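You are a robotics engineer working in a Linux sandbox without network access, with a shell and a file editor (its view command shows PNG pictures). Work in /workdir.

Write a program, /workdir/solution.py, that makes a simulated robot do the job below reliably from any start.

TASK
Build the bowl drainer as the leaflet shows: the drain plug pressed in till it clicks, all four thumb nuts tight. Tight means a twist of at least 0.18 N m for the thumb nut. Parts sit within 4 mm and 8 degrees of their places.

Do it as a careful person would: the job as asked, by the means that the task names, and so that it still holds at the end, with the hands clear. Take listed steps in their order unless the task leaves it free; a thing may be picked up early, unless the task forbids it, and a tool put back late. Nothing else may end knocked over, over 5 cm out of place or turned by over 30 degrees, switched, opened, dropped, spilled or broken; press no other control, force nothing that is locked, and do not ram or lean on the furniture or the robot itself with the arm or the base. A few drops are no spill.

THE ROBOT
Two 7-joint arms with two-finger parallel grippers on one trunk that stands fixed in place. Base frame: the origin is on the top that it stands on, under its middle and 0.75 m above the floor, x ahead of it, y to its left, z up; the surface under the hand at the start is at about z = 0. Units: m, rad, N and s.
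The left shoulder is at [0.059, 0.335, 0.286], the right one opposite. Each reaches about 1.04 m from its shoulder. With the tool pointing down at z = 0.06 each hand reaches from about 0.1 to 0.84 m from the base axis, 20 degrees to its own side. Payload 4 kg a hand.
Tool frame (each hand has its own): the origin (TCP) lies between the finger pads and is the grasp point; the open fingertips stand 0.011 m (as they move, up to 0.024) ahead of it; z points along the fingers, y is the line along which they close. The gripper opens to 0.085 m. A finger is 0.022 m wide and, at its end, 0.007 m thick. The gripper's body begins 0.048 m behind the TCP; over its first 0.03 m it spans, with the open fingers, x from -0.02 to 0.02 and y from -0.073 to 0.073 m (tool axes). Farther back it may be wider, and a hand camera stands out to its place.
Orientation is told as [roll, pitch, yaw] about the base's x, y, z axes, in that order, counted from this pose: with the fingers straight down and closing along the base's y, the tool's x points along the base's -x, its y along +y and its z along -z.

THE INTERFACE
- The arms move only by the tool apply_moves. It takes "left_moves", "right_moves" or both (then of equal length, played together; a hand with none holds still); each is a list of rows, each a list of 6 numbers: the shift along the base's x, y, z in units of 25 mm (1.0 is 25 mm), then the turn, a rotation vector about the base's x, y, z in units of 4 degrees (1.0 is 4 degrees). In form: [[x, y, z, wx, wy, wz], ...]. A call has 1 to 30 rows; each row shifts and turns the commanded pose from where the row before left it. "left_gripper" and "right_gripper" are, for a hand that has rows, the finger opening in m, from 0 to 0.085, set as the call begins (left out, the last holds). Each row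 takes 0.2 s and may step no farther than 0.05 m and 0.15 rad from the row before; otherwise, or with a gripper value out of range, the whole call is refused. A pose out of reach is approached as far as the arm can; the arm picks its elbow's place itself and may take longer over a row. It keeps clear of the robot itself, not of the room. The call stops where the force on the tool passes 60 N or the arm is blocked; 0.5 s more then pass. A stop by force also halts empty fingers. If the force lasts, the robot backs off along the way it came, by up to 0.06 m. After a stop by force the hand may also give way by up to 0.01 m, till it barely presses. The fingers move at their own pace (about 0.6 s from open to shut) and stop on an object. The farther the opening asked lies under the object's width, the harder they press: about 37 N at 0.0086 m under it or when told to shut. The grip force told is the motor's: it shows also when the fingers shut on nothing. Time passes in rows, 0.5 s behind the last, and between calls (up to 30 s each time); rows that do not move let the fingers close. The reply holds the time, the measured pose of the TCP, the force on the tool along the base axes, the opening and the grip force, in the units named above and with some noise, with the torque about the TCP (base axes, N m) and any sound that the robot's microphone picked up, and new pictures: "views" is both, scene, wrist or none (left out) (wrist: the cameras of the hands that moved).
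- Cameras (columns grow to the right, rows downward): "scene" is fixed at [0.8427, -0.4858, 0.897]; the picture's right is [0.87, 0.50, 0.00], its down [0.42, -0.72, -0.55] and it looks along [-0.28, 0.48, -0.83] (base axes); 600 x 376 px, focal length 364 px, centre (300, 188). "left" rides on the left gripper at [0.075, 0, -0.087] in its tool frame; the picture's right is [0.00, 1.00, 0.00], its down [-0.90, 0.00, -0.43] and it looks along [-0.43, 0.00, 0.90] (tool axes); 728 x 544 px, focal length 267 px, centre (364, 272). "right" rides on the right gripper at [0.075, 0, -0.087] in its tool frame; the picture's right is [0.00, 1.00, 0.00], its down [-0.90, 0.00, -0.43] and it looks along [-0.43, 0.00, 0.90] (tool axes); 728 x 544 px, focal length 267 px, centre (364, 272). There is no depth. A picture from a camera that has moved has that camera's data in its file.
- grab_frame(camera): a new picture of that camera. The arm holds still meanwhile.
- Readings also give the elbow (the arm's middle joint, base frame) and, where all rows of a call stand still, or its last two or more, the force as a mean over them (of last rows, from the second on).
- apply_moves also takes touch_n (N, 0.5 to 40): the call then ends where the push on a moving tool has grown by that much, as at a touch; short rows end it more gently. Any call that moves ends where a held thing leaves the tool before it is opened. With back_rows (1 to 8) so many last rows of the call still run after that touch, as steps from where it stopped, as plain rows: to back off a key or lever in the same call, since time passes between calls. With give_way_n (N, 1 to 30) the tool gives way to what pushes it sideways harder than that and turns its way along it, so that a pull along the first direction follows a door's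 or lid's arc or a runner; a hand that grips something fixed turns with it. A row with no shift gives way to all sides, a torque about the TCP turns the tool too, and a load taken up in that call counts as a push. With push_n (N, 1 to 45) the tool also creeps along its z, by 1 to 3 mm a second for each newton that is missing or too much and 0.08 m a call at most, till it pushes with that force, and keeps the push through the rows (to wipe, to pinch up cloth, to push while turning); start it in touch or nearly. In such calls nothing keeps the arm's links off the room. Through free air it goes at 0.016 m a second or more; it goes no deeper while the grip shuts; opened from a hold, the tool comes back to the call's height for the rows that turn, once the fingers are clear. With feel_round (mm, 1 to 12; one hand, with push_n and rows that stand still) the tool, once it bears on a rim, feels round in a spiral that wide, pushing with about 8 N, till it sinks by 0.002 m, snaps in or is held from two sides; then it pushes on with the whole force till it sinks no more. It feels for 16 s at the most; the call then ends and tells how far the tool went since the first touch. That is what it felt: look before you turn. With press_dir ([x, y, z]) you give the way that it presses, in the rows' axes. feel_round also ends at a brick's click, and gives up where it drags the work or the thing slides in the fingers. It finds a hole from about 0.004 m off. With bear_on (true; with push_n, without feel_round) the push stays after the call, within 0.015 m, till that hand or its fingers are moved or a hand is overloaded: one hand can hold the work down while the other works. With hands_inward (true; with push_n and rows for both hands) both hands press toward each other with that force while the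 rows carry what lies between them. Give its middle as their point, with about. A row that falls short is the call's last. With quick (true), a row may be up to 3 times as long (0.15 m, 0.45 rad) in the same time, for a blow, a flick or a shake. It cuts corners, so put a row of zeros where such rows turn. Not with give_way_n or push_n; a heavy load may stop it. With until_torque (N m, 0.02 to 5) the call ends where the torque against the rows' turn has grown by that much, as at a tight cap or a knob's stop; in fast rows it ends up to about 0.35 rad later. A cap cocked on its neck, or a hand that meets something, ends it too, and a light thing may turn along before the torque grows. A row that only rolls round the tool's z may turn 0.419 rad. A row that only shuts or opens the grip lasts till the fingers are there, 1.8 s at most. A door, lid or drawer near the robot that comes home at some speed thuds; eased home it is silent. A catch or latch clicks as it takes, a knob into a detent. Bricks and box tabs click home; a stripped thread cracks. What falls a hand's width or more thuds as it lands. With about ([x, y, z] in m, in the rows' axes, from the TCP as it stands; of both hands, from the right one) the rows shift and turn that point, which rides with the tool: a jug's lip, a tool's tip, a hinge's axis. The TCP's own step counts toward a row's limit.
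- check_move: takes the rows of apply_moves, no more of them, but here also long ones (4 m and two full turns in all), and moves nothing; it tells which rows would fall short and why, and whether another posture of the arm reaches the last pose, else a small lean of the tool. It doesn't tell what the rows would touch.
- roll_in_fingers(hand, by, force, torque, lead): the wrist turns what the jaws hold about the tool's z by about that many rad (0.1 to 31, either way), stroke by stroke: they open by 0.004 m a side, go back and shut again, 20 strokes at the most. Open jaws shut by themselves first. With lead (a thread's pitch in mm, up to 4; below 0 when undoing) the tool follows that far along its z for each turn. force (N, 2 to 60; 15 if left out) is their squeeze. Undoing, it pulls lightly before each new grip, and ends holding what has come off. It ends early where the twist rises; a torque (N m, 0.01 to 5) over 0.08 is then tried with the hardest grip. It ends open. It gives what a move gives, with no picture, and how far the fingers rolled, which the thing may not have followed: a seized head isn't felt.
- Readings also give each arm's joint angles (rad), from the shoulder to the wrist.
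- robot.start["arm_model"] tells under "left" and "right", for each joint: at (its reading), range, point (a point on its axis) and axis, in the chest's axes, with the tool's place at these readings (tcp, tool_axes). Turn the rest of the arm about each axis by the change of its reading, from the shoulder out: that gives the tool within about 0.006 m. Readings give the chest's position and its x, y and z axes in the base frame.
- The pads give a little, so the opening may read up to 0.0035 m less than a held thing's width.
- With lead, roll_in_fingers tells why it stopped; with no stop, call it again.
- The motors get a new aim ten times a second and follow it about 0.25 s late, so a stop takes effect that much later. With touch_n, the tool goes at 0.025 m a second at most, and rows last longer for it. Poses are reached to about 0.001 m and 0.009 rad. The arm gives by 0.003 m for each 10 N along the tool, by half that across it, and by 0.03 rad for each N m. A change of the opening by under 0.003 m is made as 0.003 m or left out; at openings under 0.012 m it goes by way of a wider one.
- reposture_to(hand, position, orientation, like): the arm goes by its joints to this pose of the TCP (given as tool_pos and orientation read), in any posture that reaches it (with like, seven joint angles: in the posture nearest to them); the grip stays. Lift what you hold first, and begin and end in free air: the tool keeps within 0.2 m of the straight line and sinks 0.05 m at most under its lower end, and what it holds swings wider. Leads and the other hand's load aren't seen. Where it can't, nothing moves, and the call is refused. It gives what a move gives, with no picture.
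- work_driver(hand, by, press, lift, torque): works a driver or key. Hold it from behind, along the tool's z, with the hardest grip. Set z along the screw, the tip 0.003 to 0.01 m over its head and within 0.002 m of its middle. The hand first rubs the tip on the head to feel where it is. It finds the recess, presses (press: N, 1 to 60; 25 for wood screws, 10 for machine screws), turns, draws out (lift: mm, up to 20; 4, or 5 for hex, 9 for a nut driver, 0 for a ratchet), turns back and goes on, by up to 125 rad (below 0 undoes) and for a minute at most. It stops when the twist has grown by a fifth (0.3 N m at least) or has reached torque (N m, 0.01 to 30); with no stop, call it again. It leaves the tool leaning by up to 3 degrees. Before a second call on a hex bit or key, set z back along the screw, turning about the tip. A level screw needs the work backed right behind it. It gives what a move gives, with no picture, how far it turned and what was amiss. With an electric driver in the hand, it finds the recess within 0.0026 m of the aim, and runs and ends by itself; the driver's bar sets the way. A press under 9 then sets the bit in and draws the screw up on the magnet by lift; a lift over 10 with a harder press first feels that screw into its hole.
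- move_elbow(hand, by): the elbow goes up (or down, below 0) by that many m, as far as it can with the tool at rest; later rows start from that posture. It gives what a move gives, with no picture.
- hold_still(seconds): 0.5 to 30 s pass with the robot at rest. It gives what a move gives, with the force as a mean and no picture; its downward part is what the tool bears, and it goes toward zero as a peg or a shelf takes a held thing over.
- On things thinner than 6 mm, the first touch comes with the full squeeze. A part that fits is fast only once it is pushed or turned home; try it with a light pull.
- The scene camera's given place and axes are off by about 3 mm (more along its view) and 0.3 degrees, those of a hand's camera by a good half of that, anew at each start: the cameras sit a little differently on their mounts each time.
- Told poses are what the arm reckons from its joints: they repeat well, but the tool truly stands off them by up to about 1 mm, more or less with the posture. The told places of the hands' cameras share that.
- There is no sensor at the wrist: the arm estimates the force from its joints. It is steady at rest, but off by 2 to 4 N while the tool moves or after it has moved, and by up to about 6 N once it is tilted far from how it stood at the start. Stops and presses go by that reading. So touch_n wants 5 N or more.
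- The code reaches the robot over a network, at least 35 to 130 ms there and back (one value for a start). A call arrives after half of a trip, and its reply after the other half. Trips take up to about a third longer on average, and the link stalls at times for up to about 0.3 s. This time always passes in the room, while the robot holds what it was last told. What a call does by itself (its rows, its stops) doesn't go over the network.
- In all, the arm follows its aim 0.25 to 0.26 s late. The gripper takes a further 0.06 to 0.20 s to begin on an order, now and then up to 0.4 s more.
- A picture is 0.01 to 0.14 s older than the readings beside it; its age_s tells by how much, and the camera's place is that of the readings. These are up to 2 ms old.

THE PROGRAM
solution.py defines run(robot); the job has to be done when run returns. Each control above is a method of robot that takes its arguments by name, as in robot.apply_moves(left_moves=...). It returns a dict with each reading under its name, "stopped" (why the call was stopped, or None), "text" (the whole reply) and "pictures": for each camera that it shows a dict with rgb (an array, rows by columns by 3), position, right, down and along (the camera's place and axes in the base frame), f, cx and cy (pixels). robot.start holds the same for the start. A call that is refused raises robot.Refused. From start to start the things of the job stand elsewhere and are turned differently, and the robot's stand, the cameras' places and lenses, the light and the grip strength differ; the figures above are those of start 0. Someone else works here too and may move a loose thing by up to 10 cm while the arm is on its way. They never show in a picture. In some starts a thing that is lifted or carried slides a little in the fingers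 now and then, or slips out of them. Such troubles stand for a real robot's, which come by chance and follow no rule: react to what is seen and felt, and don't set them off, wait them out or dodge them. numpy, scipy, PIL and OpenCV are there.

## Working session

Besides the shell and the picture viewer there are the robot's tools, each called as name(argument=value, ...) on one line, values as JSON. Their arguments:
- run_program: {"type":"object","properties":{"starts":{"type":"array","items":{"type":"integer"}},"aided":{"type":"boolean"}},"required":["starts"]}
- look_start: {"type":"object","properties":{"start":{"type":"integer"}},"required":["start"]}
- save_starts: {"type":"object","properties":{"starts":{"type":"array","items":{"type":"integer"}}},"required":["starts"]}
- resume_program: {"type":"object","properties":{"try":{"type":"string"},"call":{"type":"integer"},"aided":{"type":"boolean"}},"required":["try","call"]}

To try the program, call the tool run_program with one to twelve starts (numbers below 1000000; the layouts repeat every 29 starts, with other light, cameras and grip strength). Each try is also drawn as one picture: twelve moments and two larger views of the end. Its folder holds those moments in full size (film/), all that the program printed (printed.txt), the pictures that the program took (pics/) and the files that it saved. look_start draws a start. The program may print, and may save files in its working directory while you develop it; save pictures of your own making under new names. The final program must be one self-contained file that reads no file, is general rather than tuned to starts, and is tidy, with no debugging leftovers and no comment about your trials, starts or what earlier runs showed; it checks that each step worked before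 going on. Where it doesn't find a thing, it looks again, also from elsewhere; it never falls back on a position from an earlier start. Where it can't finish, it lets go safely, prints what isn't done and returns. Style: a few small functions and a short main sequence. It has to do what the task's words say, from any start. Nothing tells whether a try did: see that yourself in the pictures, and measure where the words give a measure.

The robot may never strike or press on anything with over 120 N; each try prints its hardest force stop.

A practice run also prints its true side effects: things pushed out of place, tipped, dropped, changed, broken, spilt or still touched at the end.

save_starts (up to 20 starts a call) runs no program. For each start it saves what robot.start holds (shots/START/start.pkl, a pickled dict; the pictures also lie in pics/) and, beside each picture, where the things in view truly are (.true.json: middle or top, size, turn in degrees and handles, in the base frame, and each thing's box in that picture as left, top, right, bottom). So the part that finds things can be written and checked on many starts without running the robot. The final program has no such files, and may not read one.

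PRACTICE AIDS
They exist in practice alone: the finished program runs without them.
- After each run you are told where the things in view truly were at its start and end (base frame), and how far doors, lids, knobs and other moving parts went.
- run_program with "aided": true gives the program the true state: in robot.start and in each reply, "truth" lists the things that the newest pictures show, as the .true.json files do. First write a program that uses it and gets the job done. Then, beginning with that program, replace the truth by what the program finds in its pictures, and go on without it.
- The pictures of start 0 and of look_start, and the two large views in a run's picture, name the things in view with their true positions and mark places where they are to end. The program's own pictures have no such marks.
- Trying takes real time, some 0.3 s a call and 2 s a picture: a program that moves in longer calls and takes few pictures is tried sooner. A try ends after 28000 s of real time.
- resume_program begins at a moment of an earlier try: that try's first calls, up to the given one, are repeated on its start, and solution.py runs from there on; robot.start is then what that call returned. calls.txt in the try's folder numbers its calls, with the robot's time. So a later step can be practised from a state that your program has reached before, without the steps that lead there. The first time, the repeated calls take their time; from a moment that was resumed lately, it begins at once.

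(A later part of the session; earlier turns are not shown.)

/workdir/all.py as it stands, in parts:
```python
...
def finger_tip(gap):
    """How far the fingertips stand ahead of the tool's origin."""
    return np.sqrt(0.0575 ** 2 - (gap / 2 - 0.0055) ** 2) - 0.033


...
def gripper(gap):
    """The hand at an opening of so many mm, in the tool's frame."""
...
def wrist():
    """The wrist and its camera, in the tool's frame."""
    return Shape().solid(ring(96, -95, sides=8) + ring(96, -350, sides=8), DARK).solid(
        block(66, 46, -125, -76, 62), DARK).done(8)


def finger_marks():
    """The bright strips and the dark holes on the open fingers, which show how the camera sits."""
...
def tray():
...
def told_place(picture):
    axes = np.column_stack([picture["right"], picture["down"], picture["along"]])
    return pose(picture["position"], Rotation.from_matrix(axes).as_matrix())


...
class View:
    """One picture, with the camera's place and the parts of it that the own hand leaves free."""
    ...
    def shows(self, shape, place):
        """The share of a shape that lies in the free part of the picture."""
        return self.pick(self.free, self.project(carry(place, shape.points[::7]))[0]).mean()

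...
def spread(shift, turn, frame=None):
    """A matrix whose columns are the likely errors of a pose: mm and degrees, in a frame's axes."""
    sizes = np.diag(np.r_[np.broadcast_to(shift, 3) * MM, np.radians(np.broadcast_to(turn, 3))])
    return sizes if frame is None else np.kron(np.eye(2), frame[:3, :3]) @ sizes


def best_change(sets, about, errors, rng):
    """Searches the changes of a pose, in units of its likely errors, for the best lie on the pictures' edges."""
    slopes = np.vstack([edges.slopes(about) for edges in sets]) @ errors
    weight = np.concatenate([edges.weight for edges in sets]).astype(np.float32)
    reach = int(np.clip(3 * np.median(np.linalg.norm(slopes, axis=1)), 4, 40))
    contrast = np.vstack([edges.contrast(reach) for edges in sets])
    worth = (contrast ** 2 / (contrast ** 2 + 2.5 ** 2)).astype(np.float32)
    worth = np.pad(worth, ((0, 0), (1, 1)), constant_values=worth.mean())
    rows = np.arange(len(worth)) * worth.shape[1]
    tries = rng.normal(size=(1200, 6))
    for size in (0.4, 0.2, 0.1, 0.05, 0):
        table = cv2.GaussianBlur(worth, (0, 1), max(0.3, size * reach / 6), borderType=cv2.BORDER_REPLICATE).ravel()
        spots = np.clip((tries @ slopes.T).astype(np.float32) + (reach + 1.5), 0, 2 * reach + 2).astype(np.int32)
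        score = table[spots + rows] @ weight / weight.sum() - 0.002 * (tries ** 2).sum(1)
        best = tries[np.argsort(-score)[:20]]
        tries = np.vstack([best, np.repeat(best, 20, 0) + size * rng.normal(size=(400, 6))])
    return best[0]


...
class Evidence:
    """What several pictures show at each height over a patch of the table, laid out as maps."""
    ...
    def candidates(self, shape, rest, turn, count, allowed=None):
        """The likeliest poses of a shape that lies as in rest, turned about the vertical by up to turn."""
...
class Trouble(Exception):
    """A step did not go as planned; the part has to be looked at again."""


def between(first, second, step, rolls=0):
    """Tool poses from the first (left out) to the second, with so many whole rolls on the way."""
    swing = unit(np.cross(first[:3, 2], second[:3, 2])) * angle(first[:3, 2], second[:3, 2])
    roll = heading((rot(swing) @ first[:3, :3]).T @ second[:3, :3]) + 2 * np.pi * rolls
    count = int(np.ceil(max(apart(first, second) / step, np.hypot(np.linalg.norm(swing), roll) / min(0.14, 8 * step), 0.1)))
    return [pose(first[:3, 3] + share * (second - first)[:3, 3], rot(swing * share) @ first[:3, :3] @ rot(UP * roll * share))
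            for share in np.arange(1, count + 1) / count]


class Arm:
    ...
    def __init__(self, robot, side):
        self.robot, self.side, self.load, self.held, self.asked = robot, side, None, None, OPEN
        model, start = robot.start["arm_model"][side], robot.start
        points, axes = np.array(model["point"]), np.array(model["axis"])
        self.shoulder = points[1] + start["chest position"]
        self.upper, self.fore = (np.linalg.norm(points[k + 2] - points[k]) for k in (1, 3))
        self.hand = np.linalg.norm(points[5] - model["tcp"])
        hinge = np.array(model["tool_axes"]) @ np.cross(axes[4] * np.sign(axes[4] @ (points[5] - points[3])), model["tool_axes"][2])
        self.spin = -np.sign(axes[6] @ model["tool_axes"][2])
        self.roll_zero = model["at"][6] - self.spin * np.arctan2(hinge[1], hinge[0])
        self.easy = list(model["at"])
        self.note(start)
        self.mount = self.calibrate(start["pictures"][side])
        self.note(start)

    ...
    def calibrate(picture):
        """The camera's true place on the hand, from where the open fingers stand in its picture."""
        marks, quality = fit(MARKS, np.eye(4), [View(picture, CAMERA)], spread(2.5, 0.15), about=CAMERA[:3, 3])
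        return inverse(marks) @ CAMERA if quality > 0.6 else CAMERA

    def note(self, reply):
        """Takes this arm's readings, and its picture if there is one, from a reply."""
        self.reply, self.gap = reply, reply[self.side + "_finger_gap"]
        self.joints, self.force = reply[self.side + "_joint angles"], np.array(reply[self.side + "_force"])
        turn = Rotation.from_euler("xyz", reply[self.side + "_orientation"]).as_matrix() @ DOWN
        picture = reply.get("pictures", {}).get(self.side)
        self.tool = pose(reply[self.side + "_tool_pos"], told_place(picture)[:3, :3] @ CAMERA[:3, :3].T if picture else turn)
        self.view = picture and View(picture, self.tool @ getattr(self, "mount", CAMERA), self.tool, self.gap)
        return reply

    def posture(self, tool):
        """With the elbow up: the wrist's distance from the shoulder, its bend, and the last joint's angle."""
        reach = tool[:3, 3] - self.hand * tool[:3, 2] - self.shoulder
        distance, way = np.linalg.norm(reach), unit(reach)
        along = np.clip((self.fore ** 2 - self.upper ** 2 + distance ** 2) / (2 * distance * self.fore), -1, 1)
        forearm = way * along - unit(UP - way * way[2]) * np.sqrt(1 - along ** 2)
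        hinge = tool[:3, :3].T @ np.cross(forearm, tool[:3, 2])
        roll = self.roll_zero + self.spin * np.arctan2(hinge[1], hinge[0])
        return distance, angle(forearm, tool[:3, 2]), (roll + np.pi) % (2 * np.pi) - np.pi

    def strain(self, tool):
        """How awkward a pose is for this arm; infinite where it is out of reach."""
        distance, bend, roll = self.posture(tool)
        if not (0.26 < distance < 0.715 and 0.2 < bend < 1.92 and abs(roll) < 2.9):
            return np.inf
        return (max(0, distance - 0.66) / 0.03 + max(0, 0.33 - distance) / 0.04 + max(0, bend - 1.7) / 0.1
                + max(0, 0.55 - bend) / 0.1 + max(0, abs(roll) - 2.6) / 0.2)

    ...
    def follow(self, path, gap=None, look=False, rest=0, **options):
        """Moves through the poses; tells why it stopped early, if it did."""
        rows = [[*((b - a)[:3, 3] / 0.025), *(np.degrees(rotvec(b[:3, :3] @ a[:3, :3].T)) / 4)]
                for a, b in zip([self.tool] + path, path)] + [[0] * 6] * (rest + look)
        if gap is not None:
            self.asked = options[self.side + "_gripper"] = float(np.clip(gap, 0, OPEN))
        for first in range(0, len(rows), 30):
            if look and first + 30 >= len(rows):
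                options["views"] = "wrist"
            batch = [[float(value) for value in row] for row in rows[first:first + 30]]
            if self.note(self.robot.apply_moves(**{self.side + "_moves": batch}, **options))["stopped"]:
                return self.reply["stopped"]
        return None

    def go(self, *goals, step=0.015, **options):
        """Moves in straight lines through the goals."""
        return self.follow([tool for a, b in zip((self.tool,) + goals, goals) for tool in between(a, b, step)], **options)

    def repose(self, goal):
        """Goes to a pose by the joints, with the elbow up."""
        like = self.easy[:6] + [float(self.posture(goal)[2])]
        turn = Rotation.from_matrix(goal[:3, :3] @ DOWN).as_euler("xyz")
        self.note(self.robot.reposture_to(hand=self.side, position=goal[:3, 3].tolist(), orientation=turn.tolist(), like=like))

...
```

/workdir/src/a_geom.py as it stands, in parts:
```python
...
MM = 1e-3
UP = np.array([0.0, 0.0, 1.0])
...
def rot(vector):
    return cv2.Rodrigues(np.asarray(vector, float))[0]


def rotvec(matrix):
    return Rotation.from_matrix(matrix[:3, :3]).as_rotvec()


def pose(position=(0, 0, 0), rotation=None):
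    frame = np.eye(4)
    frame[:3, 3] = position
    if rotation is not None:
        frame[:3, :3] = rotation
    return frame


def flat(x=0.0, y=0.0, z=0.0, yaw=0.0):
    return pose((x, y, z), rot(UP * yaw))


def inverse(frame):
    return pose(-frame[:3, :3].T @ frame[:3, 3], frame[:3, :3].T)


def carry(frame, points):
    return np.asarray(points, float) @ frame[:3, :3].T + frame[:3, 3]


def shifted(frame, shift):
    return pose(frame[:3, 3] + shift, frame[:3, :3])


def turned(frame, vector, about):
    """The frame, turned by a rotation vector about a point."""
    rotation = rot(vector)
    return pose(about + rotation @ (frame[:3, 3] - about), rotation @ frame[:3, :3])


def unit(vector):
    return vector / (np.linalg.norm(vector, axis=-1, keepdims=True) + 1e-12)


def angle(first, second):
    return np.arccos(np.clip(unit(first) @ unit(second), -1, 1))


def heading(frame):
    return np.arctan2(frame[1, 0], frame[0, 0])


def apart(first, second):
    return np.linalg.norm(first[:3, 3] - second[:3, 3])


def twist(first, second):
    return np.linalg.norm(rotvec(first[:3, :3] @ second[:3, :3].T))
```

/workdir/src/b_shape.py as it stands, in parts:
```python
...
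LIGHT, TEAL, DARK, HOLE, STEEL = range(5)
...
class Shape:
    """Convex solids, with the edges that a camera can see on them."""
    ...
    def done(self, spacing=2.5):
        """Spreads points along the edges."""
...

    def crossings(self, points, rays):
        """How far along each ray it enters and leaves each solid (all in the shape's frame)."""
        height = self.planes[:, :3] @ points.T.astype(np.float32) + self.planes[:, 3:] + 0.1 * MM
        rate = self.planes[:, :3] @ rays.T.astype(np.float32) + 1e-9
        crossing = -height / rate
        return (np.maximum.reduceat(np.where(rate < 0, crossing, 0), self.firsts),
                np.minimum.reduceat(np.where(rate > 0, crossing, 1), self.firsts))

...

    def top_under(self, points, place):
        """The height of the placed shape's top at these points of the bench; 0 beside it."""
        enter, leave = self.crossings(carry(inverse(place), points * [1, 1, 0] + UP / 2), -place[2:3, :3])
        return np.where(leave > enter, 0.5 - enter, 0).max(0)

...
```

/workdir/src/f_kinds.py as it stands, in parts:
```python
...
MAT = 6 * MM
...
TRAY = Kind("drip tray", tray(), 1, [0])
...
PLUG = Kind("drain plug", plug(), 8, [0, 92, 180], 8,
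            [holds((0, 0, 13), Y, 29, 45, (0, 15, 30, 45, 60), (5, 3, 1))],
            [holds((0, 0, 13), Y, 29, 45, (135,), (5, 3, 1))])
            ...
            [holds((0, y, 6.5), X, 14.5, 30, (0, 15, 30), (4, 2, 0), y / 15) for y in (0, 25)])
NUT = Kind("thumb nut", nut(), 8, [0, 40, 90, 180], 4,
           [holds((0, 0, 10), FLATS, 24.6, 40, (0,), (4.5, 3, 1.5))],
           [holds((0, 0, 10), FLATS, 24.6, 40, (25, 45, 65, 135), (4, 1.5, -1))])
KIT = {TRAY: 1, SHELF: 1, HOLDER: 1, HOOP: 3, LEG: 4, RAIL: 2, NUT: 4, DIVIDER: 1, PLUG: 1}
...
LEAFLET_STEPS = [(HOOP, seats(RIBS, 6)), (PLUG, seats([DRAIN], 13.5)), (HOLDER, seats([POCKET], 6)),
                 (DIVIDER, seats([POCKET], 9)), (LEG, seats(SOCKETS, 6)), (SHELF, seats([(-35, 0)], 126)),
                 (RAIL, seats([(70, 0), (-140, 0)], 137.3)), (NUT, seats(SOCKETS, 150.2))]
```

```bash
cd /workdir; python3 - <<'E'
f='src/b_shape.py';s=open(f).read()
s=s.replace('''    def crossings(self, points, rays):
        """How far along each ray it enters and leaves each solid (all in the shape's frame)."""
        height = self.planes[:, :3] @ points.T.astype(np.float32) + self.planes[:, 3:] + 0.1 * MM
''','''    def crossings(self, points, rays, margin=-0.1 * MM):
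        """How far along each ray it enters and leaves each solid (all in the shape's frame)."""
        height = self.planes[:, :3] @ points.T.astype(np.float32) + self.planes[:, 3:] - margin
''')
s=s.replace('''    def top_under(self, points, place):
        """The height of the placed shape's top at these points of the bench; 0 beside it."""
        enter, leave = self.crossings(carry(inverse(place), points * [1, 1, 0] + UP / 2), -place[2:3, :3])
''','''    def top_under(self, points, place, margin=0.0):
        """The height of the placed shape's top at these points of the bench; 0 beside it."""
        enter, leave = self.crossings(carry(inverse(place), points * [1, 1, 0] + UP / 2), -place[2:3, :3], margin)
''')
open(f,'w').write(s)
f='src/a_geom.py';s=open(f).read()
s=s.replace('''def turned(frame''','''def at_height(frame, height):
    return shifted(frame, UP * (height - frame[2, 3]))


def turned(frame''')
open(f,'w').write(s)
f='src/f_kinds.py';s=open(f).read()
s=s.replace('[0, 40, 90, 180], 4,','[0, 40, 90, 180], 10,')
open(f,'w').write(s)
E
cat > src/g_arm.py <<'E'


# ---------------------------------------------------------------- the arms

WRIST, MARKS = wrist(), finger_marks()
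DOWN = np.diag([-1.0, 1.0, -1.0])
OPEN = 0.085


class Trouble(Exception):
    """A step did not go as planned; the part has to be looked at again."""


def between(first, second, step, rolls=0):
    """Tool poses from the first (left out) to the second, with so many whole rolls on the way."""
    swing = unit(np.cross(first[:3, 2], second[:3, 2])) * angle(first[:3, 2], second[:3, 2])
    roll = heading((rot(swing) @ first[:3, :3]).T @ second[:3, :3]) + 2 * np.pi * rolls
    turn = np.hypot(np.linalg.norm(swing), roll)
    count = int(np.ceil(max(apart(first, second) / step, turn / min(0.14, 8 * step), 0.1)))
    return [pose(first[:3, 3] + share * (second - first)[:3, 3], rot(swing * share) @ first[:3, :3] @ rot(UP * roll * share))
            for share in np.arange(1, count + 1) / count]


class Arm:
    """One arm with its gripper and camera; load is the part that it carries, held that part's pose in the hand."""

    def __init__(self, robot, side):
        self.robot, self.side, self.load, self.held, self.shunned = robot, side, None, None, []
        model, start = robot.start["arm_model"][side], robot.start
        points, axes, tool_axes = (np.array(model[key]) for key in ("point", "axis", "tool_axes"))
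        self.shoulder = points[1] + start["chest position"]
        self.upper, self.fore = (np.linalg.norm(points[k + 2] - points[k]) for k in (1, 3))
        self.hand = np.linalg.norm(points[5] - model["tcp"])
        hinge = tool_axes @ np.cross(points[5] - points[3], tool_axes[2])
        self.spin = -np.sign(axes[6] @ tool_axes[2])
        self.roll_zero = model["at"][6] - self.spin * np.arctan2(hinge[1], hinge[0])
        self.easy = list(model["at"])
        self.parking = pose(self.shoulder * [1, 1, 0] + [0.25, 0.22 * np.sign(self.shoulder[1]), 0.36], DOWN)
        self.mount = self.calibrate(start["pictures"][side])
        self.note(start)

    @staticmethod
    def calibrate(picture):
        """The camera's true place on the hand, from where the open fingers stand in its picture."""
        marks, quality = fit(MARKS, np.eye(4), [View(picture, CAMERA)], spread(2.5, 0.15), about=CAMERA[:3, 3])
        return inverse(marks) @ CAMERA if quality > 0.6 else CAMERA

    def note(self, reply):
        """Takes this arm's readings, and its picture if there is one, from a reply."""
        self.reply, self.gap = reply, reply[self.side + "_finger_gap"]
        self.joints, self.force = reply[self.side + "_joint angles"], np.array(reply[self.side + "_force"])
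        turn = Rotation.from_euler("xyz", reply[self.side + "_orientation"]).as_matrix() @ DOWN
        picture = reply.get("pictures", {}).get(self.side)
        self.tool = pose(reply[self.side + "_tool_pos"], told_place(picture)[:3, :3] @ CAMERA[:3, :3].T if picture else turn)
        self.view = picture and View(picture, self.tool @ self.mount, self.tool, self.gap)
        return reply

    def bodies(self, tool):
        """The shapes that ride along with the tool."""
        if self.load:
            return [(gripper(round(self.gap / MM)), tool), (WRIST, tool), (self.load.shape, tool @ self.held)]
        return [(gripper(85), shifted(tool, tool[:3, 2] * 0.013)), (WRIST, tool)]

    def posture(self, tool):
        """With the elbow up: the wrist's distance from the shoulder, its bend, and the last joint's angle."""
        reach = tool[:3, 3] - self.hand * tool[:3, 2] - self.shoulder
        distance = np.sqrt(reach @ reach)
        way = reach / distance
        along = min(1.0, max(-1.0, (self.fore ** 2 - self.upper ** 2 + distance ** 2) / (2 * distance * self.fore)))
        x, y, z = (way * along - (UP - way * way[2]) * np.sqrt((1 - along ** 2) / (1.0001 - way[2] ** 2))) @ tool[:3, :3]
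        roll = self.roll_zero + self.spin * np.arctan2(-x, y)
        return distance, np.arctan2(np.hypot(x, y), z), (roll + np.pi) % (2 * np.pi) - np.pi

    def strain(self, tool):
        """How awkward a pose is for this arm; infinite where it is out of reach."""
        distance, bend, roll = self.posture(tool)
        if not (0.26 < distance < 0.715 and 0.2 < bend < 1.92 and abs(roll) < 2.9 and tool[2, 2] < -0.4):
            return np.inf
        return (max(0, distance - 0.66) / 0.03 + max(0, 0.33 - distance) / 0.04 + max(0, bend - 1.7) / 0.1
                + max(0, 0.55 - bend) / 0.1 + max(0, abs(roll) - 2.6) / 0.2 + abs(roll) / 20
                + sum(4 for other in self.shunned if apart(tool, other) < 0.02 and twist(tool, other) < 0.15))

    def within_reach(self, tool):
        reach = tool[:3, 3] - self.hand * tool[:3, 2] - self.shoulder
        over = np.linalg.norm(reach[:2]) - np.sqrt(max(0.718 ** 2 - reach[2] ** 2, 0.01))
        return shifted(tool, -max(over, 0) * unit(reach * [1, 1, 0]))

    def sweep(self, first, second):
        """The poses from one to another, rolling the way round that the last joint allows."""
        rolls = [self.posture(tool)[2] for tool in [self.tool, first] + between(first, second, 0.04)]
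        whole = self.spin * np.round(np.unwrap([self.joints[6]] + rolls)[-1] / (2 * np.pi))
        return [self.within_reach(tool) for tool in [first] + between(first, second, 0.04, whole)]

    def follow(self, path, gap=None, look=False, rest=0, **options):
        """Moves through the poses and then stands for some rows; tells why it stopped early, if it did."""
        rows = [np.r_[(b - a)[:3, 3] / 0.025, np.degrees(rotvec(b[:3, :3] @ a[:3, :3].T)) / 4].tolist()
                for a, b in zip([self.tool] + path, path)] + [[0.0] * 6] * (rest + look)
        if gap is not None:
            options[self.side + "_gripper"] = float(np.clip(gap, 0, OPEN))
        for first in range(0, len(rows), 30):
            if look and first + 30 >= len(rows):
                options["views"] = "wrist"
            if self.note(self.robot.apply_moves(**{self.side + "_moves": rows[first:first + 30]}, **options))["stopped"]:
                return self.reply["stopped"]
        return None

    def go(self, *goals, step=0.015, **options):
        """Moves in straight lines through the goals."""
        return self.follow([tool for a, b in zip((self.tool,) + goals, goals) for tool in between(a, b, step)], **options)

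    def press(self, force, rows, **options):
        """Pushes straight down with a force."""
        return self.follow([], rest=rows, push_n=force, press_dir=[0, 0, -1], **options)

    def repose(self, goal):
        """Goes to a pose by the joints, with the elbow up."""
        like = self.easy[:6] + [float(self.posture(goal)[2])]
        turn = Rotation.from_matrix(goal[:3, :3] @ DOWN).as_euler("xyz").tolist()
        self.note(self.robot.reposture_to(hand=self.side, position=goal[:3, 3].tolist(), orientation=turn, like=like))

    def at(self, goal, distance=5 * MM, turn=0.05):
        return apart(self.tool, goal) < distance and twist(self.tool, goal) < turn

    def heard(self, sound):
        return sound in self.reply["text"].lower()
E
cat > src/h_world.py <<'E'


# ---------------------------------------------------------------- the bench and what lies on it

MAT_SHAPE = mat()
LEAFLET = Shape().solid([(x, y, z) for x in (-280, 340) for y, z in ((175, 0), (325, 285), (430, 285), (430, 0))], DARK).done(10)


class Thing:
    """A part of the kit: where it is (None if that is not known) and, once fitted, where it sits on the tray."""

    def __init__(self, kind):
        self.kind, self.shape, self.place, self.seat, self.lost_at = kind, kind.shape, None, None, None

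    @property
    def middle(self):
        return carry(self.place, self.shape.middle)

    def lose(self, near):
        self.place, self.lost_at = None, near * [1, 1, 0]


def distance(shape, place, other, where):
    """About how far two placed shapes are apart, if they are near each other."""
    least = 0.05
    for solid, body, frame in ((shape, other, inverse(place) @ where), (other, shape, inverse(where) @ place)):
        points = carry(frame, body.hull_points)
        points = points[((points > solid.low - 0.02) & (points < solid.high + 0.02)).all(1)]
        if len(points):
            least = min(least, solid.clearance(points).min())
    return least


def levelled(place, rest, kind):
    """The pose nearest to this one in which a part lies as in rest."""
    now = max((place[:3, :3] @ (rest @ twin)[2, :3] for twin in kind.twins), key=lambda up: up[2])
    return turned(place, unit(np.cross(now, UP)) * angle(now, UP), carry(place, kind.shape.middle))


class Bench:
    """The mat, the leaflet behind it and the parts of the kit, as far as they have been seen."""

    def __init__(self):
        self.mat, self.things = None, [Thing(kind) for kind, count in KIT.items() for _ in range(count)]
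        self.tray = self.things[0]

    def bodies(self, *but):
        return [(thing.shape, thing.place) for thing in self.things if thing.place is not None and thing not in but]

    def obstacles(self, *but):
        return self.bodies(*but) + ([] if self.mat is None else [(LEAFLET, self.mat)])

    def missing(self, kind):
        return [thing for thing in self.things if thing.kind is kind and thing.place is None]

    def move_tray(self, place):
        self.tray.place = place
        for thing in self.things:
            if thing.seat is not None:
                thing.place = place @ thing.seat

    def floor(self, points):
        """The height of the mat or the table under these points."""
        return MAT * (np.abs(carry(inverse(self.mat), points)[..., :2]) < MAT_SHAPE.high[:2]).all(-1)

    def on_table(self, points):
        """Whether a part could lie at these points: on the table, before or beside the leaflet."""
        x, y, _ = np.moveaxis(carry(inverse(self.mat), points), -1, 0)
        return (y > -0.215) & ((y < 0.19) | (np.abs(x - 0.03) > 0.3))

    def grounded(self, shape, place, others=()):
        """The pose, raised or lowered till the shape touches what is under it."""
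        points = carry(place, shape.hull_points)
        under = self.floor(points)
        for other, where in others:
            under = np.maximum(under, other.top_under(points, where))
        return shifted(place, UP * (under - points[:, 2]).max())

    def settled(self, shape, place, others=()):
        """The pose into which the shape would tip from this one."""
        def height(trial):
            return carry(trial, shape.middle)[2]
        place, step = self.grounded(shape, place, others), np.radians(6)
        for _ in range(12):
            best = min((self.grounded(shape, turned(place, rot(UP * k * np.pi / 2) @ self.mat[:3, 0] * step,
                                                    carry(place, shape.middle)), others) for k in range(4)), key=height)
            place, step = (best, step) if height(best) < height(place) - 0.02 * MM else (place, step / 3)
            if step < 0.01:
                break
        return place

    def clearance(self, bodies, but=()):
        """The least distance of these placed shapes from the leaflet and the parts."""
        least = 0.05
        for (shape, place), (other, where) in itertools.product(bodies, self.obstacles(*but)):
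            if np.linalg.norm(carry(place, shape.middle) - carry(where, other.middle)) < shape.radius + other.radius + 0.01:
                least = min(least, distance(shape, place, other, where))
        return least

    def headroom(self, bodies):
        """The least height of these placed shapes over the mat or the table."""
        points = np.vstack([carry(place, shape.corners) for shape, place in bodies])
        edge = np.max([self.floor(points + side * self.mat[:3, k] * 2 * MM) for k in (0, 1) for side in (-1, 1)], 0)
        return (points[:, 2] - edge).min()

    def crowding(self, hold, place, but):
        """How little room the hand has at a hold on a part in this place; infinite where it has none."""
        tool = place @ hold.tool
        ahead = tool[:3, 2] * (finger_tip(hold.width) - finger_tip(hold.opening))
        hand = [(gripper(round(hold.opening / MM)), shifted(tool, ahead)), (WRIST, tool)]
        below = self.headroom(hand) / MM
        beside = self.clearance(hand, but) / MM if below > 0.3 else -np.inf
        return max(0, 2 - below) + max(0, 4 - beside) ** 2 / 5 if beside > -3 else np.inf

    def clear_height(self, arm, tools):
        """The height at which the hand and its load pass over everything at these poses."""
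        margin = 18 * MM
        points = np.vstack([carry(place, shape.hull_points[::2]) for tool in tools for shape, place in arm.bodies(at_height(tool, 0))])
        height = MAT + margin - points[:, 2].min()
        for shape, place in self.obstacles():
            corners = carry(place, shape.corners)
            low, high = corners.min(0) - 1.5 * margin, corners.max(0) + 1.5 * margin
            near = points[((points[:, :2] > low[:2]) & (points[:, :2] < high[:2])).all(1) & (points[:, 2] + height < high[2])]
            if len(near):
                height = max(height, (np.minimum(shape.top_under(near, place, margin), high[2]) - near[:, 2]).max())
        return height

    def free_spots(self, shape):
        """Places on the mat that have room round them, the roomiest near its middle first."""
        grid = carry(self.mat, [(x, y, 0) for x in np.arange(-0.36, 0.37, 0.02) for y in np.arange(-0.12, 0.13, 0.02)])
        room = np.min([other.clearance(carry(inverse(where), grid + UP * 0.012)) for other, where in self.obstacles()], 0)
        worth = np.minimum(room - shape.radius, 0.05) - 0.08 * np.linalg.norm(grid - self.mat[:3, 3], axis=1)
        spots = []
        for k in np.argsort(-worth):
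            if room[k] > min(shape.radius, 0.03) and all(np.linalg.norm(grid[k] - spot) > 0.05 for spot in spots):
                spots.append(grid[k])
        return spots

    def find_mat(self, views):
        """Finds the mat; its y axis points to the leaflet, on the robot's side."""
        guesses = Evidence(views, [], flat(0.55), (0.9, 1.2), 4 * MM).candidates(MAT_SHAPE, np.eye(4), np.pi, 3)
        place, quality = max((fit(MAT_SHAPE, guess, views, spread((8, 8, 0), (0, 0, 1))) for _, guess in guesses), key=lambda f: f[1])
        if quality > 0.4:
            self.mat = place @ flat(yaw=np.pi * (place[:3, 1] @ place[:3, 3] > 0))

    def measure(self, thing, guess, views, doubt=4):
        """The best fit of a loose part near a guess: lying level, or tipped over an edge."""
        shape, others, middle = thing.shape, self.bodies(thing), carry(guess, thing.shape.middle)
        shares = {view: view.shows(shape, guess) for view in views}
        views = sorted((view for view in views if shares[view] > 0.35),
                       key=lambda view: np.linalg.norm(view.frame[:3, 3] - middle) / view.focal / shares[view])[:3]
        if not views:
            return guess, 0.0
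        props = [body for body in self.bodies(thing) if body[0] is TRAY.shape and distance(shape, guess, *body) < 0.01]
        turn = min(np.degrees(doubt * MM / shape.radius), 12)
        rest = min(thing.kind.rests, key=lambda rest: abs(rest[2, 2] - guess[2, 2]))
        level = self.grounded(shape, levelled(guess, rest, thing.kind), props)
        fits = [fit(shape, level, views, spread((doubt, doubt, 0.4), (0.3, 0.3, turn)), others)]
        if thing.kind is not TRAY and (fits[0][1] < 0.6 or self.uneven(shape, fits[0][0])):
            tried = [level]
            for start in [guess] + [self.settled(shape, shifted(fits[0][0], side * 6 * MM * self.mat[:3, k]), props)
                                    for k in (0, 1) for side in (-1, 1)]:
                if all(twist(start, other) > 0.07 or abs(start[2, 3] - other[2, 3]) > 3 * MM for other in tried):
                    tried.append(start)
                    place, quality = fit(shape, start, views, spread((doubt, doubt, 1.5), turn), others)
                    floating = apart(place, self.grounded(shape, place, props))
                    fits.append((place, quality - 0.03 - 10 * max(0, floating - 2 * MM)))
        return max(fits, key=lambda f: f[1])

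    def uneven(self, shape, place):
        """Whether the ground under the shape has a step in it."""
        points = carry(place, shape.corners)
        return np.ptp(self.floor(points)) > 0 or points[:, 2].min() > MAT + 2 * MM

    def find(self, kind, views, frame, size, rests):
        """Looks in a patch of the bench for the parts of this kind whose place is not known."""
        missing = self.missing(kind)
        if not missing:
            return
        evidence = Evidence(views, self.bodies(), frame, size)
        guesses = sorted(((score, guess, rest is not kind.rests[0]) for rest in rests for score, guess in evidence.candidates(
            kind.shape, rest, 2 * np.pi / (kind.repeats if abs(rest[2, 2]) > 0.999 else 1), len(missing) + 4, self.on_table)),
            key=lambda guess: -guess[0])[:2 * len(missing) + 2 * len(rests)]
        fits = [(place, quality - 0.04 * odd) for score, guess, odd in guesses if score > 0.55 * guesses[0][0]
                for place, quality in [self.measure(missing[0], guess, views)]]
        log("find", kind.name, [(round(float(s), 2), round(float(q), 2), (carry(p, kind.shape.middle) / MM).round().astype(int).tolist(), round(np.degrees(angle(p[:3, 2], UP)))) for (s, _, _), (p, q) in zip(guesses, fits)])
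        for place, quality in sorted(fits, key=lambda f: -f[1]):
            if missing and quality > 0.5 and self.clearance([(kind.shape, place)]) > -2 * MM:
                missing.pop().place = place
E
cat > src/i_plan.py <<'E'


# ---------------------------------------------------------------- planning

Move = collections.namedtuple("Move", "arm hold thing start goal seat")


def cheapest(options, appraise):
    """The best outcome of options that are listed with a least cost; appraising them is slow."""
    best = np.inf, None
    for option in sorted(options, key=lambda option: option[0]):
        if option[0] < best[0]:
            best = min(best, appraise(*option), key=lambda outcome: outcome[0])
    return best


def plan(bench, arms, starts, goals, ways):
    """The cost of the easiest move from one of the starts (part, pose) to one of the goals (seat, pose), and that move."""
    things = [thing for thing, _ in starts]
    kind = things[0].kind

    def stances(arm, hold, places):
        options = [(max(arm.strain(tool), arm.strain(shifted(tool, UP * (kind.entry + 0.03)))), label, place @ twin)
                   for label, place in places for twin in kind.twins for tool in [place @ twin @ hold.tool] if tool[2, 2] < -0.4]
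        return [option for option in options if option[0] < np.inf]

    def appraise(_, arm, hold, takes, puts):
        release = hold._replace(opening=min(hold.opening, hold.width + 10 * MM))
        take_cost, take = cheapest(takes, lambda cost, thing, place: (cost + bench.crowding(hold, place, [thing]), (thing, place)))
        if take is None:
            return np.inf, None
        put_cost, put = cheapest(puts, lambda cost, seat, place: (cost + bench.crowding(release, place, take[:1]), (place, seat)))
        return hold.cost + 0.3 * arm.at(arm.parking) + take_cost + put_cost, put and Move(arm, hold, *take, *put)

    options = []
    for arm, hold in itertools.product(arms, ways):
        takes = stances(arm, hold, starts)
        puts = takes and stances(arm, hold, goals)
        if puts:
            options.append((hold.cost + sum(min(stance[0] for stance in side) for side in (takes, puts)), arm, hold, takes, puts))
    return cheapest(options, appraise)


def next_move(bench, arms, kind, free_seats):
    """A move that fits a loose part of this kind or, failing that, lays one where and how it is better taken."""
    starts = [(thing, thing.place) for thing in bench.things if thing.kind is kind and thing.place is not None and thing.seat is None]
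    goals = [(seat, bench.tray.place @ seat) for seat in free_seats]
    best = plan(bench, arms, starts, goals, kind.holds)
    upturned = all(place[2, 2] < -0.5 for _, place in starts)
    rest = kind.rests[-2 if upturned and len(kind.rests) > 2 else 0]
    for spot in bench.free_spots(kind.shape)[:8]:
        if best[0] < 6:
            break
        places = [flat(*spot[:2], 0, heading(bench.mat) + yaw) @ rest for yaw in np.arange(8) * np.pi / 4]
        places = [(None, place) for place in places if bench.clearance([(kind.shape, place)]) > 8 * MM]
        cost, move = plan(bench, arms, starts, places, kind.all_holds)
        if cost + 3 < best[0]:
            onward = 0 if upturned else plan(bench, arms, [(move.thing, move.goal)], goals, kind.holds)[0]
            best = min(best, (cost + onward + 3, move), key=lambda outcome: outcome[0])
    if best[1] is None:
        raise Trouble(f"no way to take the {kind.name} to its place")
    log("plan", kind.name, round(best[0], 2), best[1].arm.side, "relay" * (best[1].seat is None))
    return best[1]
E
cat > src/j_work.py <<'E'


# ---------------------------------------------------------------- the work

class Worker:
    """Both arms at the bench."""

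    def __init__(self, robot):
        self.robot, self.bench = robot, Bench()
        self.arms = [Arm(robot, side) for side in ("left", "right")]

    def travel(self, arm, goal, **options):
        """Goes up and over everything, to the goal or as near above it as is clear."""
        for other in self.arms:
            if other is not arm and not other.at(other.parking, 0.05, 4):
                self.pass_over(other, other.parking)
        self.pass_over(arm, goal, **options)

    def pass_over(self, arm, goal, look=False, **options):
        goal = arm.within_reach(at_height(goal, max(goal[2, 3], self.bench.clear_height(arm, [goal]))))
        height = 0.0
        for _ in range(3):
            way = arm.sweep(*(at_height(end, max(end[2, 3], height)) for end in (arm.tool, goal)))
            height = max(height, self.bench.clear_height(arm, way))
        path = between(arm.tool, way[0], 0.02) + way + way[-1:] + between(way[-1], goal, 0.025)
        stopped = arm.follow(path, look=look, **options)
        self.mind_load(arm)
        if not stopped and not arm.at(goal):
            log("short", arm.side, arm.reply["text"])
            self.recover(arm, goal, height, look)
        elif stopped:
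            raise Trouble(f"the {arm.side} arm was stopped: {stopped}")

    def recover(self, arm, goal, height, look):
        """Reaches a goal by the joints where the straight way fell short."""
        height = max(height + 0.06, goal[2, 3], arm.tool[2, 3])
        arm.go(arm.within_reach(at_height(arm.tool, height)))
        arm.shunned.append(goal)
        arm.repose(arm.within_reach(at_height(goal, height)))
        arm.go(goal, look=look)
        self.mind_load(arm)
        if not arm.at(goal):
            raise Trouble(f"the {arm.side} arm does not get there")

    @staticmethod
    def mind_load(arm):
        """Notices a part that has slipped out of the fingers."""
        if arm.load and arm.gap < arm.grip - 6 * MM:
            thing, arm.load = arm.load, None
            thing.lose(arm.tool[:3, 3])
            raise Trouble(f"the {thing.kind.name} slipped out of the fingers")

    def look_at(self, point, height):
        """A picture of a point of the bench, from about so high above it."""
        def appraise(cost, arm, tool):
            return cost + 40 * max(0, self.bench.clear_height(arm, [tool]) - tool[2, 3]), (arm, tool)
        options = []
        for arm, yaw, lean in itertools.product(self.arms, np.arange(12) * np.pi / 6, (0, 0.3)):
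            turn = rot(UP * yaw) @ DOWN @ rot(Y * lean)
            tool = pose(point - turn @ carry(CAMERA, np.array([0, -0.3, 1]) * height), turn)
            cost = arm.strain(tool) + 3 * lean + apart(tool, arm.tool) + 0.3 * twist(tool, arm.tool)
            options += [] if any(other.load for other in self.arms) and not arm.load else [(cost, arm, tool)]
        choice = cheapest(options, appraise)[1]
        if choice is None:
            return []
        self.travel(*choice, look=True, gap=None if choice[0].load else OPEN)
        return [choice[0].view]

    def survey(self):
        """Looks the bench over and finds the parts."""
        bench, scene = self.bench, self.robot.start["pictures"]["scene"]
        views = [View(scene, told_place(scene))] + [arm.view for arm in self.arms]
        bench.find_mat(views)
        for side in (0.2, -0.2):
            if bench.mat is None:
                views += self.look_at(np.array([0.55, side, 0]), 0.45)
                bench.find_mat(views)
        if bench.mat is None:
            raise Trouble("the mat is not to be seen")
        for x, y in ((-0.33, 0.07), (-0.33, -0.09), (-0.11, -0.09), (-0.11, 0.07), (0.11, 0.07), (0.11, -0.09), (0.33, -0.09), (0.33, 0.07)):
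            views += self.look_at(carry(bench.mat, (x, y, 0)), 0.27)
        bench.mat = fit(MAT_SHAPE, bench.mat, views[3:] or views, spread((3, 3, 0), (0, 0, 0.4)))[0]
        for kind in KIT:
            bench.find(kind, views, bench.mat, (1.1, 0.56), kind.rests[:1])
        for kind in KIT:
            bench.find(kind, views, bench.mat, (1.1, 0.56), kind.rests)

    def search(self, kind):
        """Looks from place to place till one more part of this kind is found."""
        bench, missing, views = self.bench, self.bench.missing(kind), []
        spots = list(carry(bench.mat, [(x, y, 0) for x in np.arange(0.42, -0.43, -0.14) for y in (0.11, -0.02, -0.15)]))
        for thing in missing:
            if thing.lost_at is not None:
                spots = [thing.lost_at] + sorted(spots, key=lambda spot: np.linalg.norm(spot - thing.lost_at))
        for spot in spots:
            views = views[-2:] + self.look_at(spot, 0.18 + kind.shape.radius)
            bench.find(kind, views, flat(*spot), np.full(2, 0.28), kind.rests)
            if len(bench.missing(kind)) < len(missing):
                return
        raise Trouble(f"a {kind.name} is not to be found")

    def relocate(self, thing, view):
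        """Measures a loose part anew in a picture; looks round it if it is not where it was."""
        place, quality = self.bench.measure(thing, thing.place, [view])
        log("relocate", thing, place, quality)
        if quality > 0.45:
            thing.place = place
            return
        thing.lose(thing.middle)
        self.bench.find(thing.kind, [view], flat(*thing.lost_at), (0.3, 0.3), thing.kind.rests)
        raise Trouble(f"the {thing.kind.name} is not where it was")

    def watch_tray(self, arm):
        """Measures the tray anew in the hand's picture."""
        bench, view = self.bench, arm.view
        others = [body for body in bench.bodies(bench.tray)] + arm.bodies(arm.tool)[2:]
        place, quality = fit(TRAY.shape, bench.tray.place, [view], spread((2, 2, 0.6), (0.15, 0.15, 0.6)), others)
        log("tray", bench.tray, place, quality)
        if quality > 0.45:
            bench.move_tray(place)
            return
        bench.tray.lose(bench.tray.middle)
        bench.find(TRAY, [view], flat(*bench.tray.lost_at), (0.3, 0.3), TRAY.rests)
        if bench.tray.place is None:
            self.search(TRAY)
        bench.move_tray(bench.tray.place)

    def watch_load(self, arm):
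        """Measures in the hand's picture how the part lies in the fingers."""
        guess, fits = arm.tool @ arm.held, []
        pinch = carry(arm.tool, (0, 0, finger_tip(arm.gap) - 4 * MM))
        for penalty, errors in ((0, ((1.2, 0.4, 0.5), (0.6, 1.5, 0.6))), (0.06, ((4, 0.5, 4), (1, 7, 1)))):
            place, quality = fit(arm.load.shape, guess, [arm.view], spread(*errors, arm.tool), about=pinch)
            fits.append((place, quality - penalty))
        place, quality = max(fits, key=lambda f: f[1])
        log("load", arm, fits)
        if quality > 0.35:
            arm.held = inverse(arm.tool) @ place

    def take(self, move):
        """Looks at the part from close by and grips it."""
        arm, hold, thing = move.arm, move.hold, move.thing
        thing.place = move.start
        self.travel(arm, move.start @ hold.tool, gap=OPEN, look=True)
        self.relocate(thing, arm.view)
        tool = thing.place @ hold.tool
        worse = self.bench.crowding(hold, thing.place, [thing]) - self.bench.crowding(hold, move.start, [thing])
        if apart(thing.place, move.start) > 0.012 or twist(thing.place, move.start) > 0.3 or worse > 1.5:
            raise Trouble(f"the {thing.kind.name} lies otherwise than it seemed")
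        arm.go(at_height(tool, arm.tool[2, 3]), gap=hold.opening)
        arm.go(tool, step=5 * MM, touch_n=9)
        if arm.at(tool, 2.5 * MM):
            arm.follow([], gap=hold.width - 9 * MM, rest=1)
            if -4.5 * MM < arm.gap - hold.width < 2.5 * MM:
                arm.load, arm.held, arm.grip, thing.place = thing, inverse(hold.tool), arm.gap, None
                return
            arm.follow([], gap=hold.opening, rest=1)
        arm.shunned.append(tool)
        self.withdraw(arm)
        raise Trouble(f"the fingers missed the {thing.kind.name}")

    def withdraw(self, arm, look=False):
        """Goes straight up till the hand is clear."""
        height = max(arm.tool[2, 3], self.bench.clear_height(arm, [arm.tool]))
        arm.go(shifted(arm.tool, UP * 0.012), arm.within_reach(at_height(arm.tool, height + 5 * MM)), look=look)

    def release(self, arm, look=False):
        thing, arm.load = arm.load, None
        thing.place = arm.tool @ arm.held
        arm.follow([], gap=arm.grip + 12 * MM, rest=1)
        self.withdraw(arm, look)

    def set_down(self, arm, place):
        """Lays the load on the bench."""
        self.travel(arm, place @ inverse(arm.held), look=True)
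        self.watch_load(arm)
        tool = self.bench.grounded(arm.load.shape, place) @ inverse(arm.held)
        arm.go(at_height(tool, arm.tool[2, 3]), shifted(tool, -UP * 2 * MM), step=3 * MM, touch_n=6)
        self.mind_load(arm)
        self.release(arm)

    def aim(self, arm, seat):
        """Brings the load just over its seat, by pictures, and gives the tool's pose for the seated part."""
        kind = arm.load.kind
        self.travel(arm, self.bench.tray.place @ seat @ inverse(arm.held), look=True)
        for _ in range(4):
            self.watch_load(arm)
            self.watch_tray(arm)
            home = self.bench.tray.place @ seat @ inverse(arm.held)
            hover = shifted(home, UP * (kind.entry + 7 * MM))
            aside = apart(at_height(hover, arm.tool[2, 3]), arm.tool)
            if aside < 3.5 * MM and arm.at(hover, 0.02):
                return home
            if aside > 0.012 and arm.within_reach(arm.tool) is arm.tool:
                self.travel(arm, home, look=True)
            else:
                arm.go(at_height(hover, max(arm.tool[2, 3] - 2 * aside, hover[2, 3])), hover, step=5 * MM, touch_n=9, look=True)
                self.mind_load(arm)
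                if arm.view is None or not arm.at(hover):
                    self.withdraw(arm, look=True)
        raise Trouble(f"the {kind.name} does not get over its place")

    def insert(self, arm, home):
        """Lowers the load into its seat and presses it home; tells whether it went all the way."""
        kind = arm.load.kind
        arm.go(shifted(home, UP * (kind.entry + 5 * MM)), step=8 * MM)
        arm.go(shifted(home, UP * (kind.entry + 4 * MM)), shifted(home, -UP * 2 * MM), step=3 * MM, touch_n=7)
        log("lowered", arm, home)
        self.mind_load(arm)
        if kind is NUT:
            return self.tighten(arm, home)
        if arm.tool[2, 3] - home[2, 3] > kind.entry - 3 * MM:
            arm.press(15, 3, feel_round=4)
            log("felt", arm, home)
        arm.press(32 if kind is PLUG else 20, 6)
        log("pressed", arm, home)
        self.mind_load(arm)
        return arm.tool[2, 3] - home[2, 3] < 3 * MM

    def tighten(self, arm, home):
        for _ in range(7):
            before = arm.tool[2, 3]
            arm.note(self.robot.roll_in_fingers(hand=arm.side, by=15.7, force=20, torque=0.27, lead=1.0))
            log("rolled", arm, home)
            if before - arm.tool[2, 3] < 1.2 * MM:
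                break
        arm.grip = arm.gap - 8 * MM
        return True

    def carry_out(self, move):
        """Makes one move; tells whether it fitted the part."""
        arm, thing = move.arm, move.thing
        seat = inverse(self.bench.tray.place) @ move.goal
        self.take(move)
        if move.seat is None:
            self.set_down(arm, move.goal)
            return False
        for _ in range(3):
            if self.insert(arm, self.aim(arm, seat)):
                self.release(arm, look=True)
                return self.inspect(arm, thing, seat)
            self.withdraw(arm)
        arm.shunned.append(move.goal @ move.hold.tool)
        raise Trouble(f"the {thing.kind.name} does not go in")

    def inspect(self, arm, thing, seat):
        """Checks in the hand's picture that a part sits where it belongs."""
        thing.seat = seat
        self.watch_tray(arm)
        place, quality = fit(thing.shape, thing.place, [arm.view], spread((1.5, 1.5, 2), 2), self.bench.bodies(thing))
        log("inspect", thing, place, quality)
        return True

    def fit_all(self, kind, seats):
        """Fits a part of this kind to each of the seats; gives the seats that stay empty."""
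        free = list(seats)
        for _ in range(5 * len(seats) + 5):
            if not free:
                break
            move = None
            try:
                if len(self.bench.missing(kind)) == len(free):
                    self.search(kind)
                move = next_move(self.bench, self.arms, kind, free)
                if self.carry_out(move):
                    free = [seat for seat in free if seat is not move.seat]
            except (Trouble, self.robot.Refused) as trouble:
                print(f"Trying again: {trouble}")
                if move and move.arm.load:
                    self.set_down(move.arm, move.start)
        return free


def run(robot):
    worker = Worker(robot)
    worker.survey()
    for kind, places in LEAFLET_STEPS:
        worker.fit_all(kind, places)
    for arm in worker.arms:
        worker.pass_over(arm, arm.parking)
E
```

```text
(no output)
```

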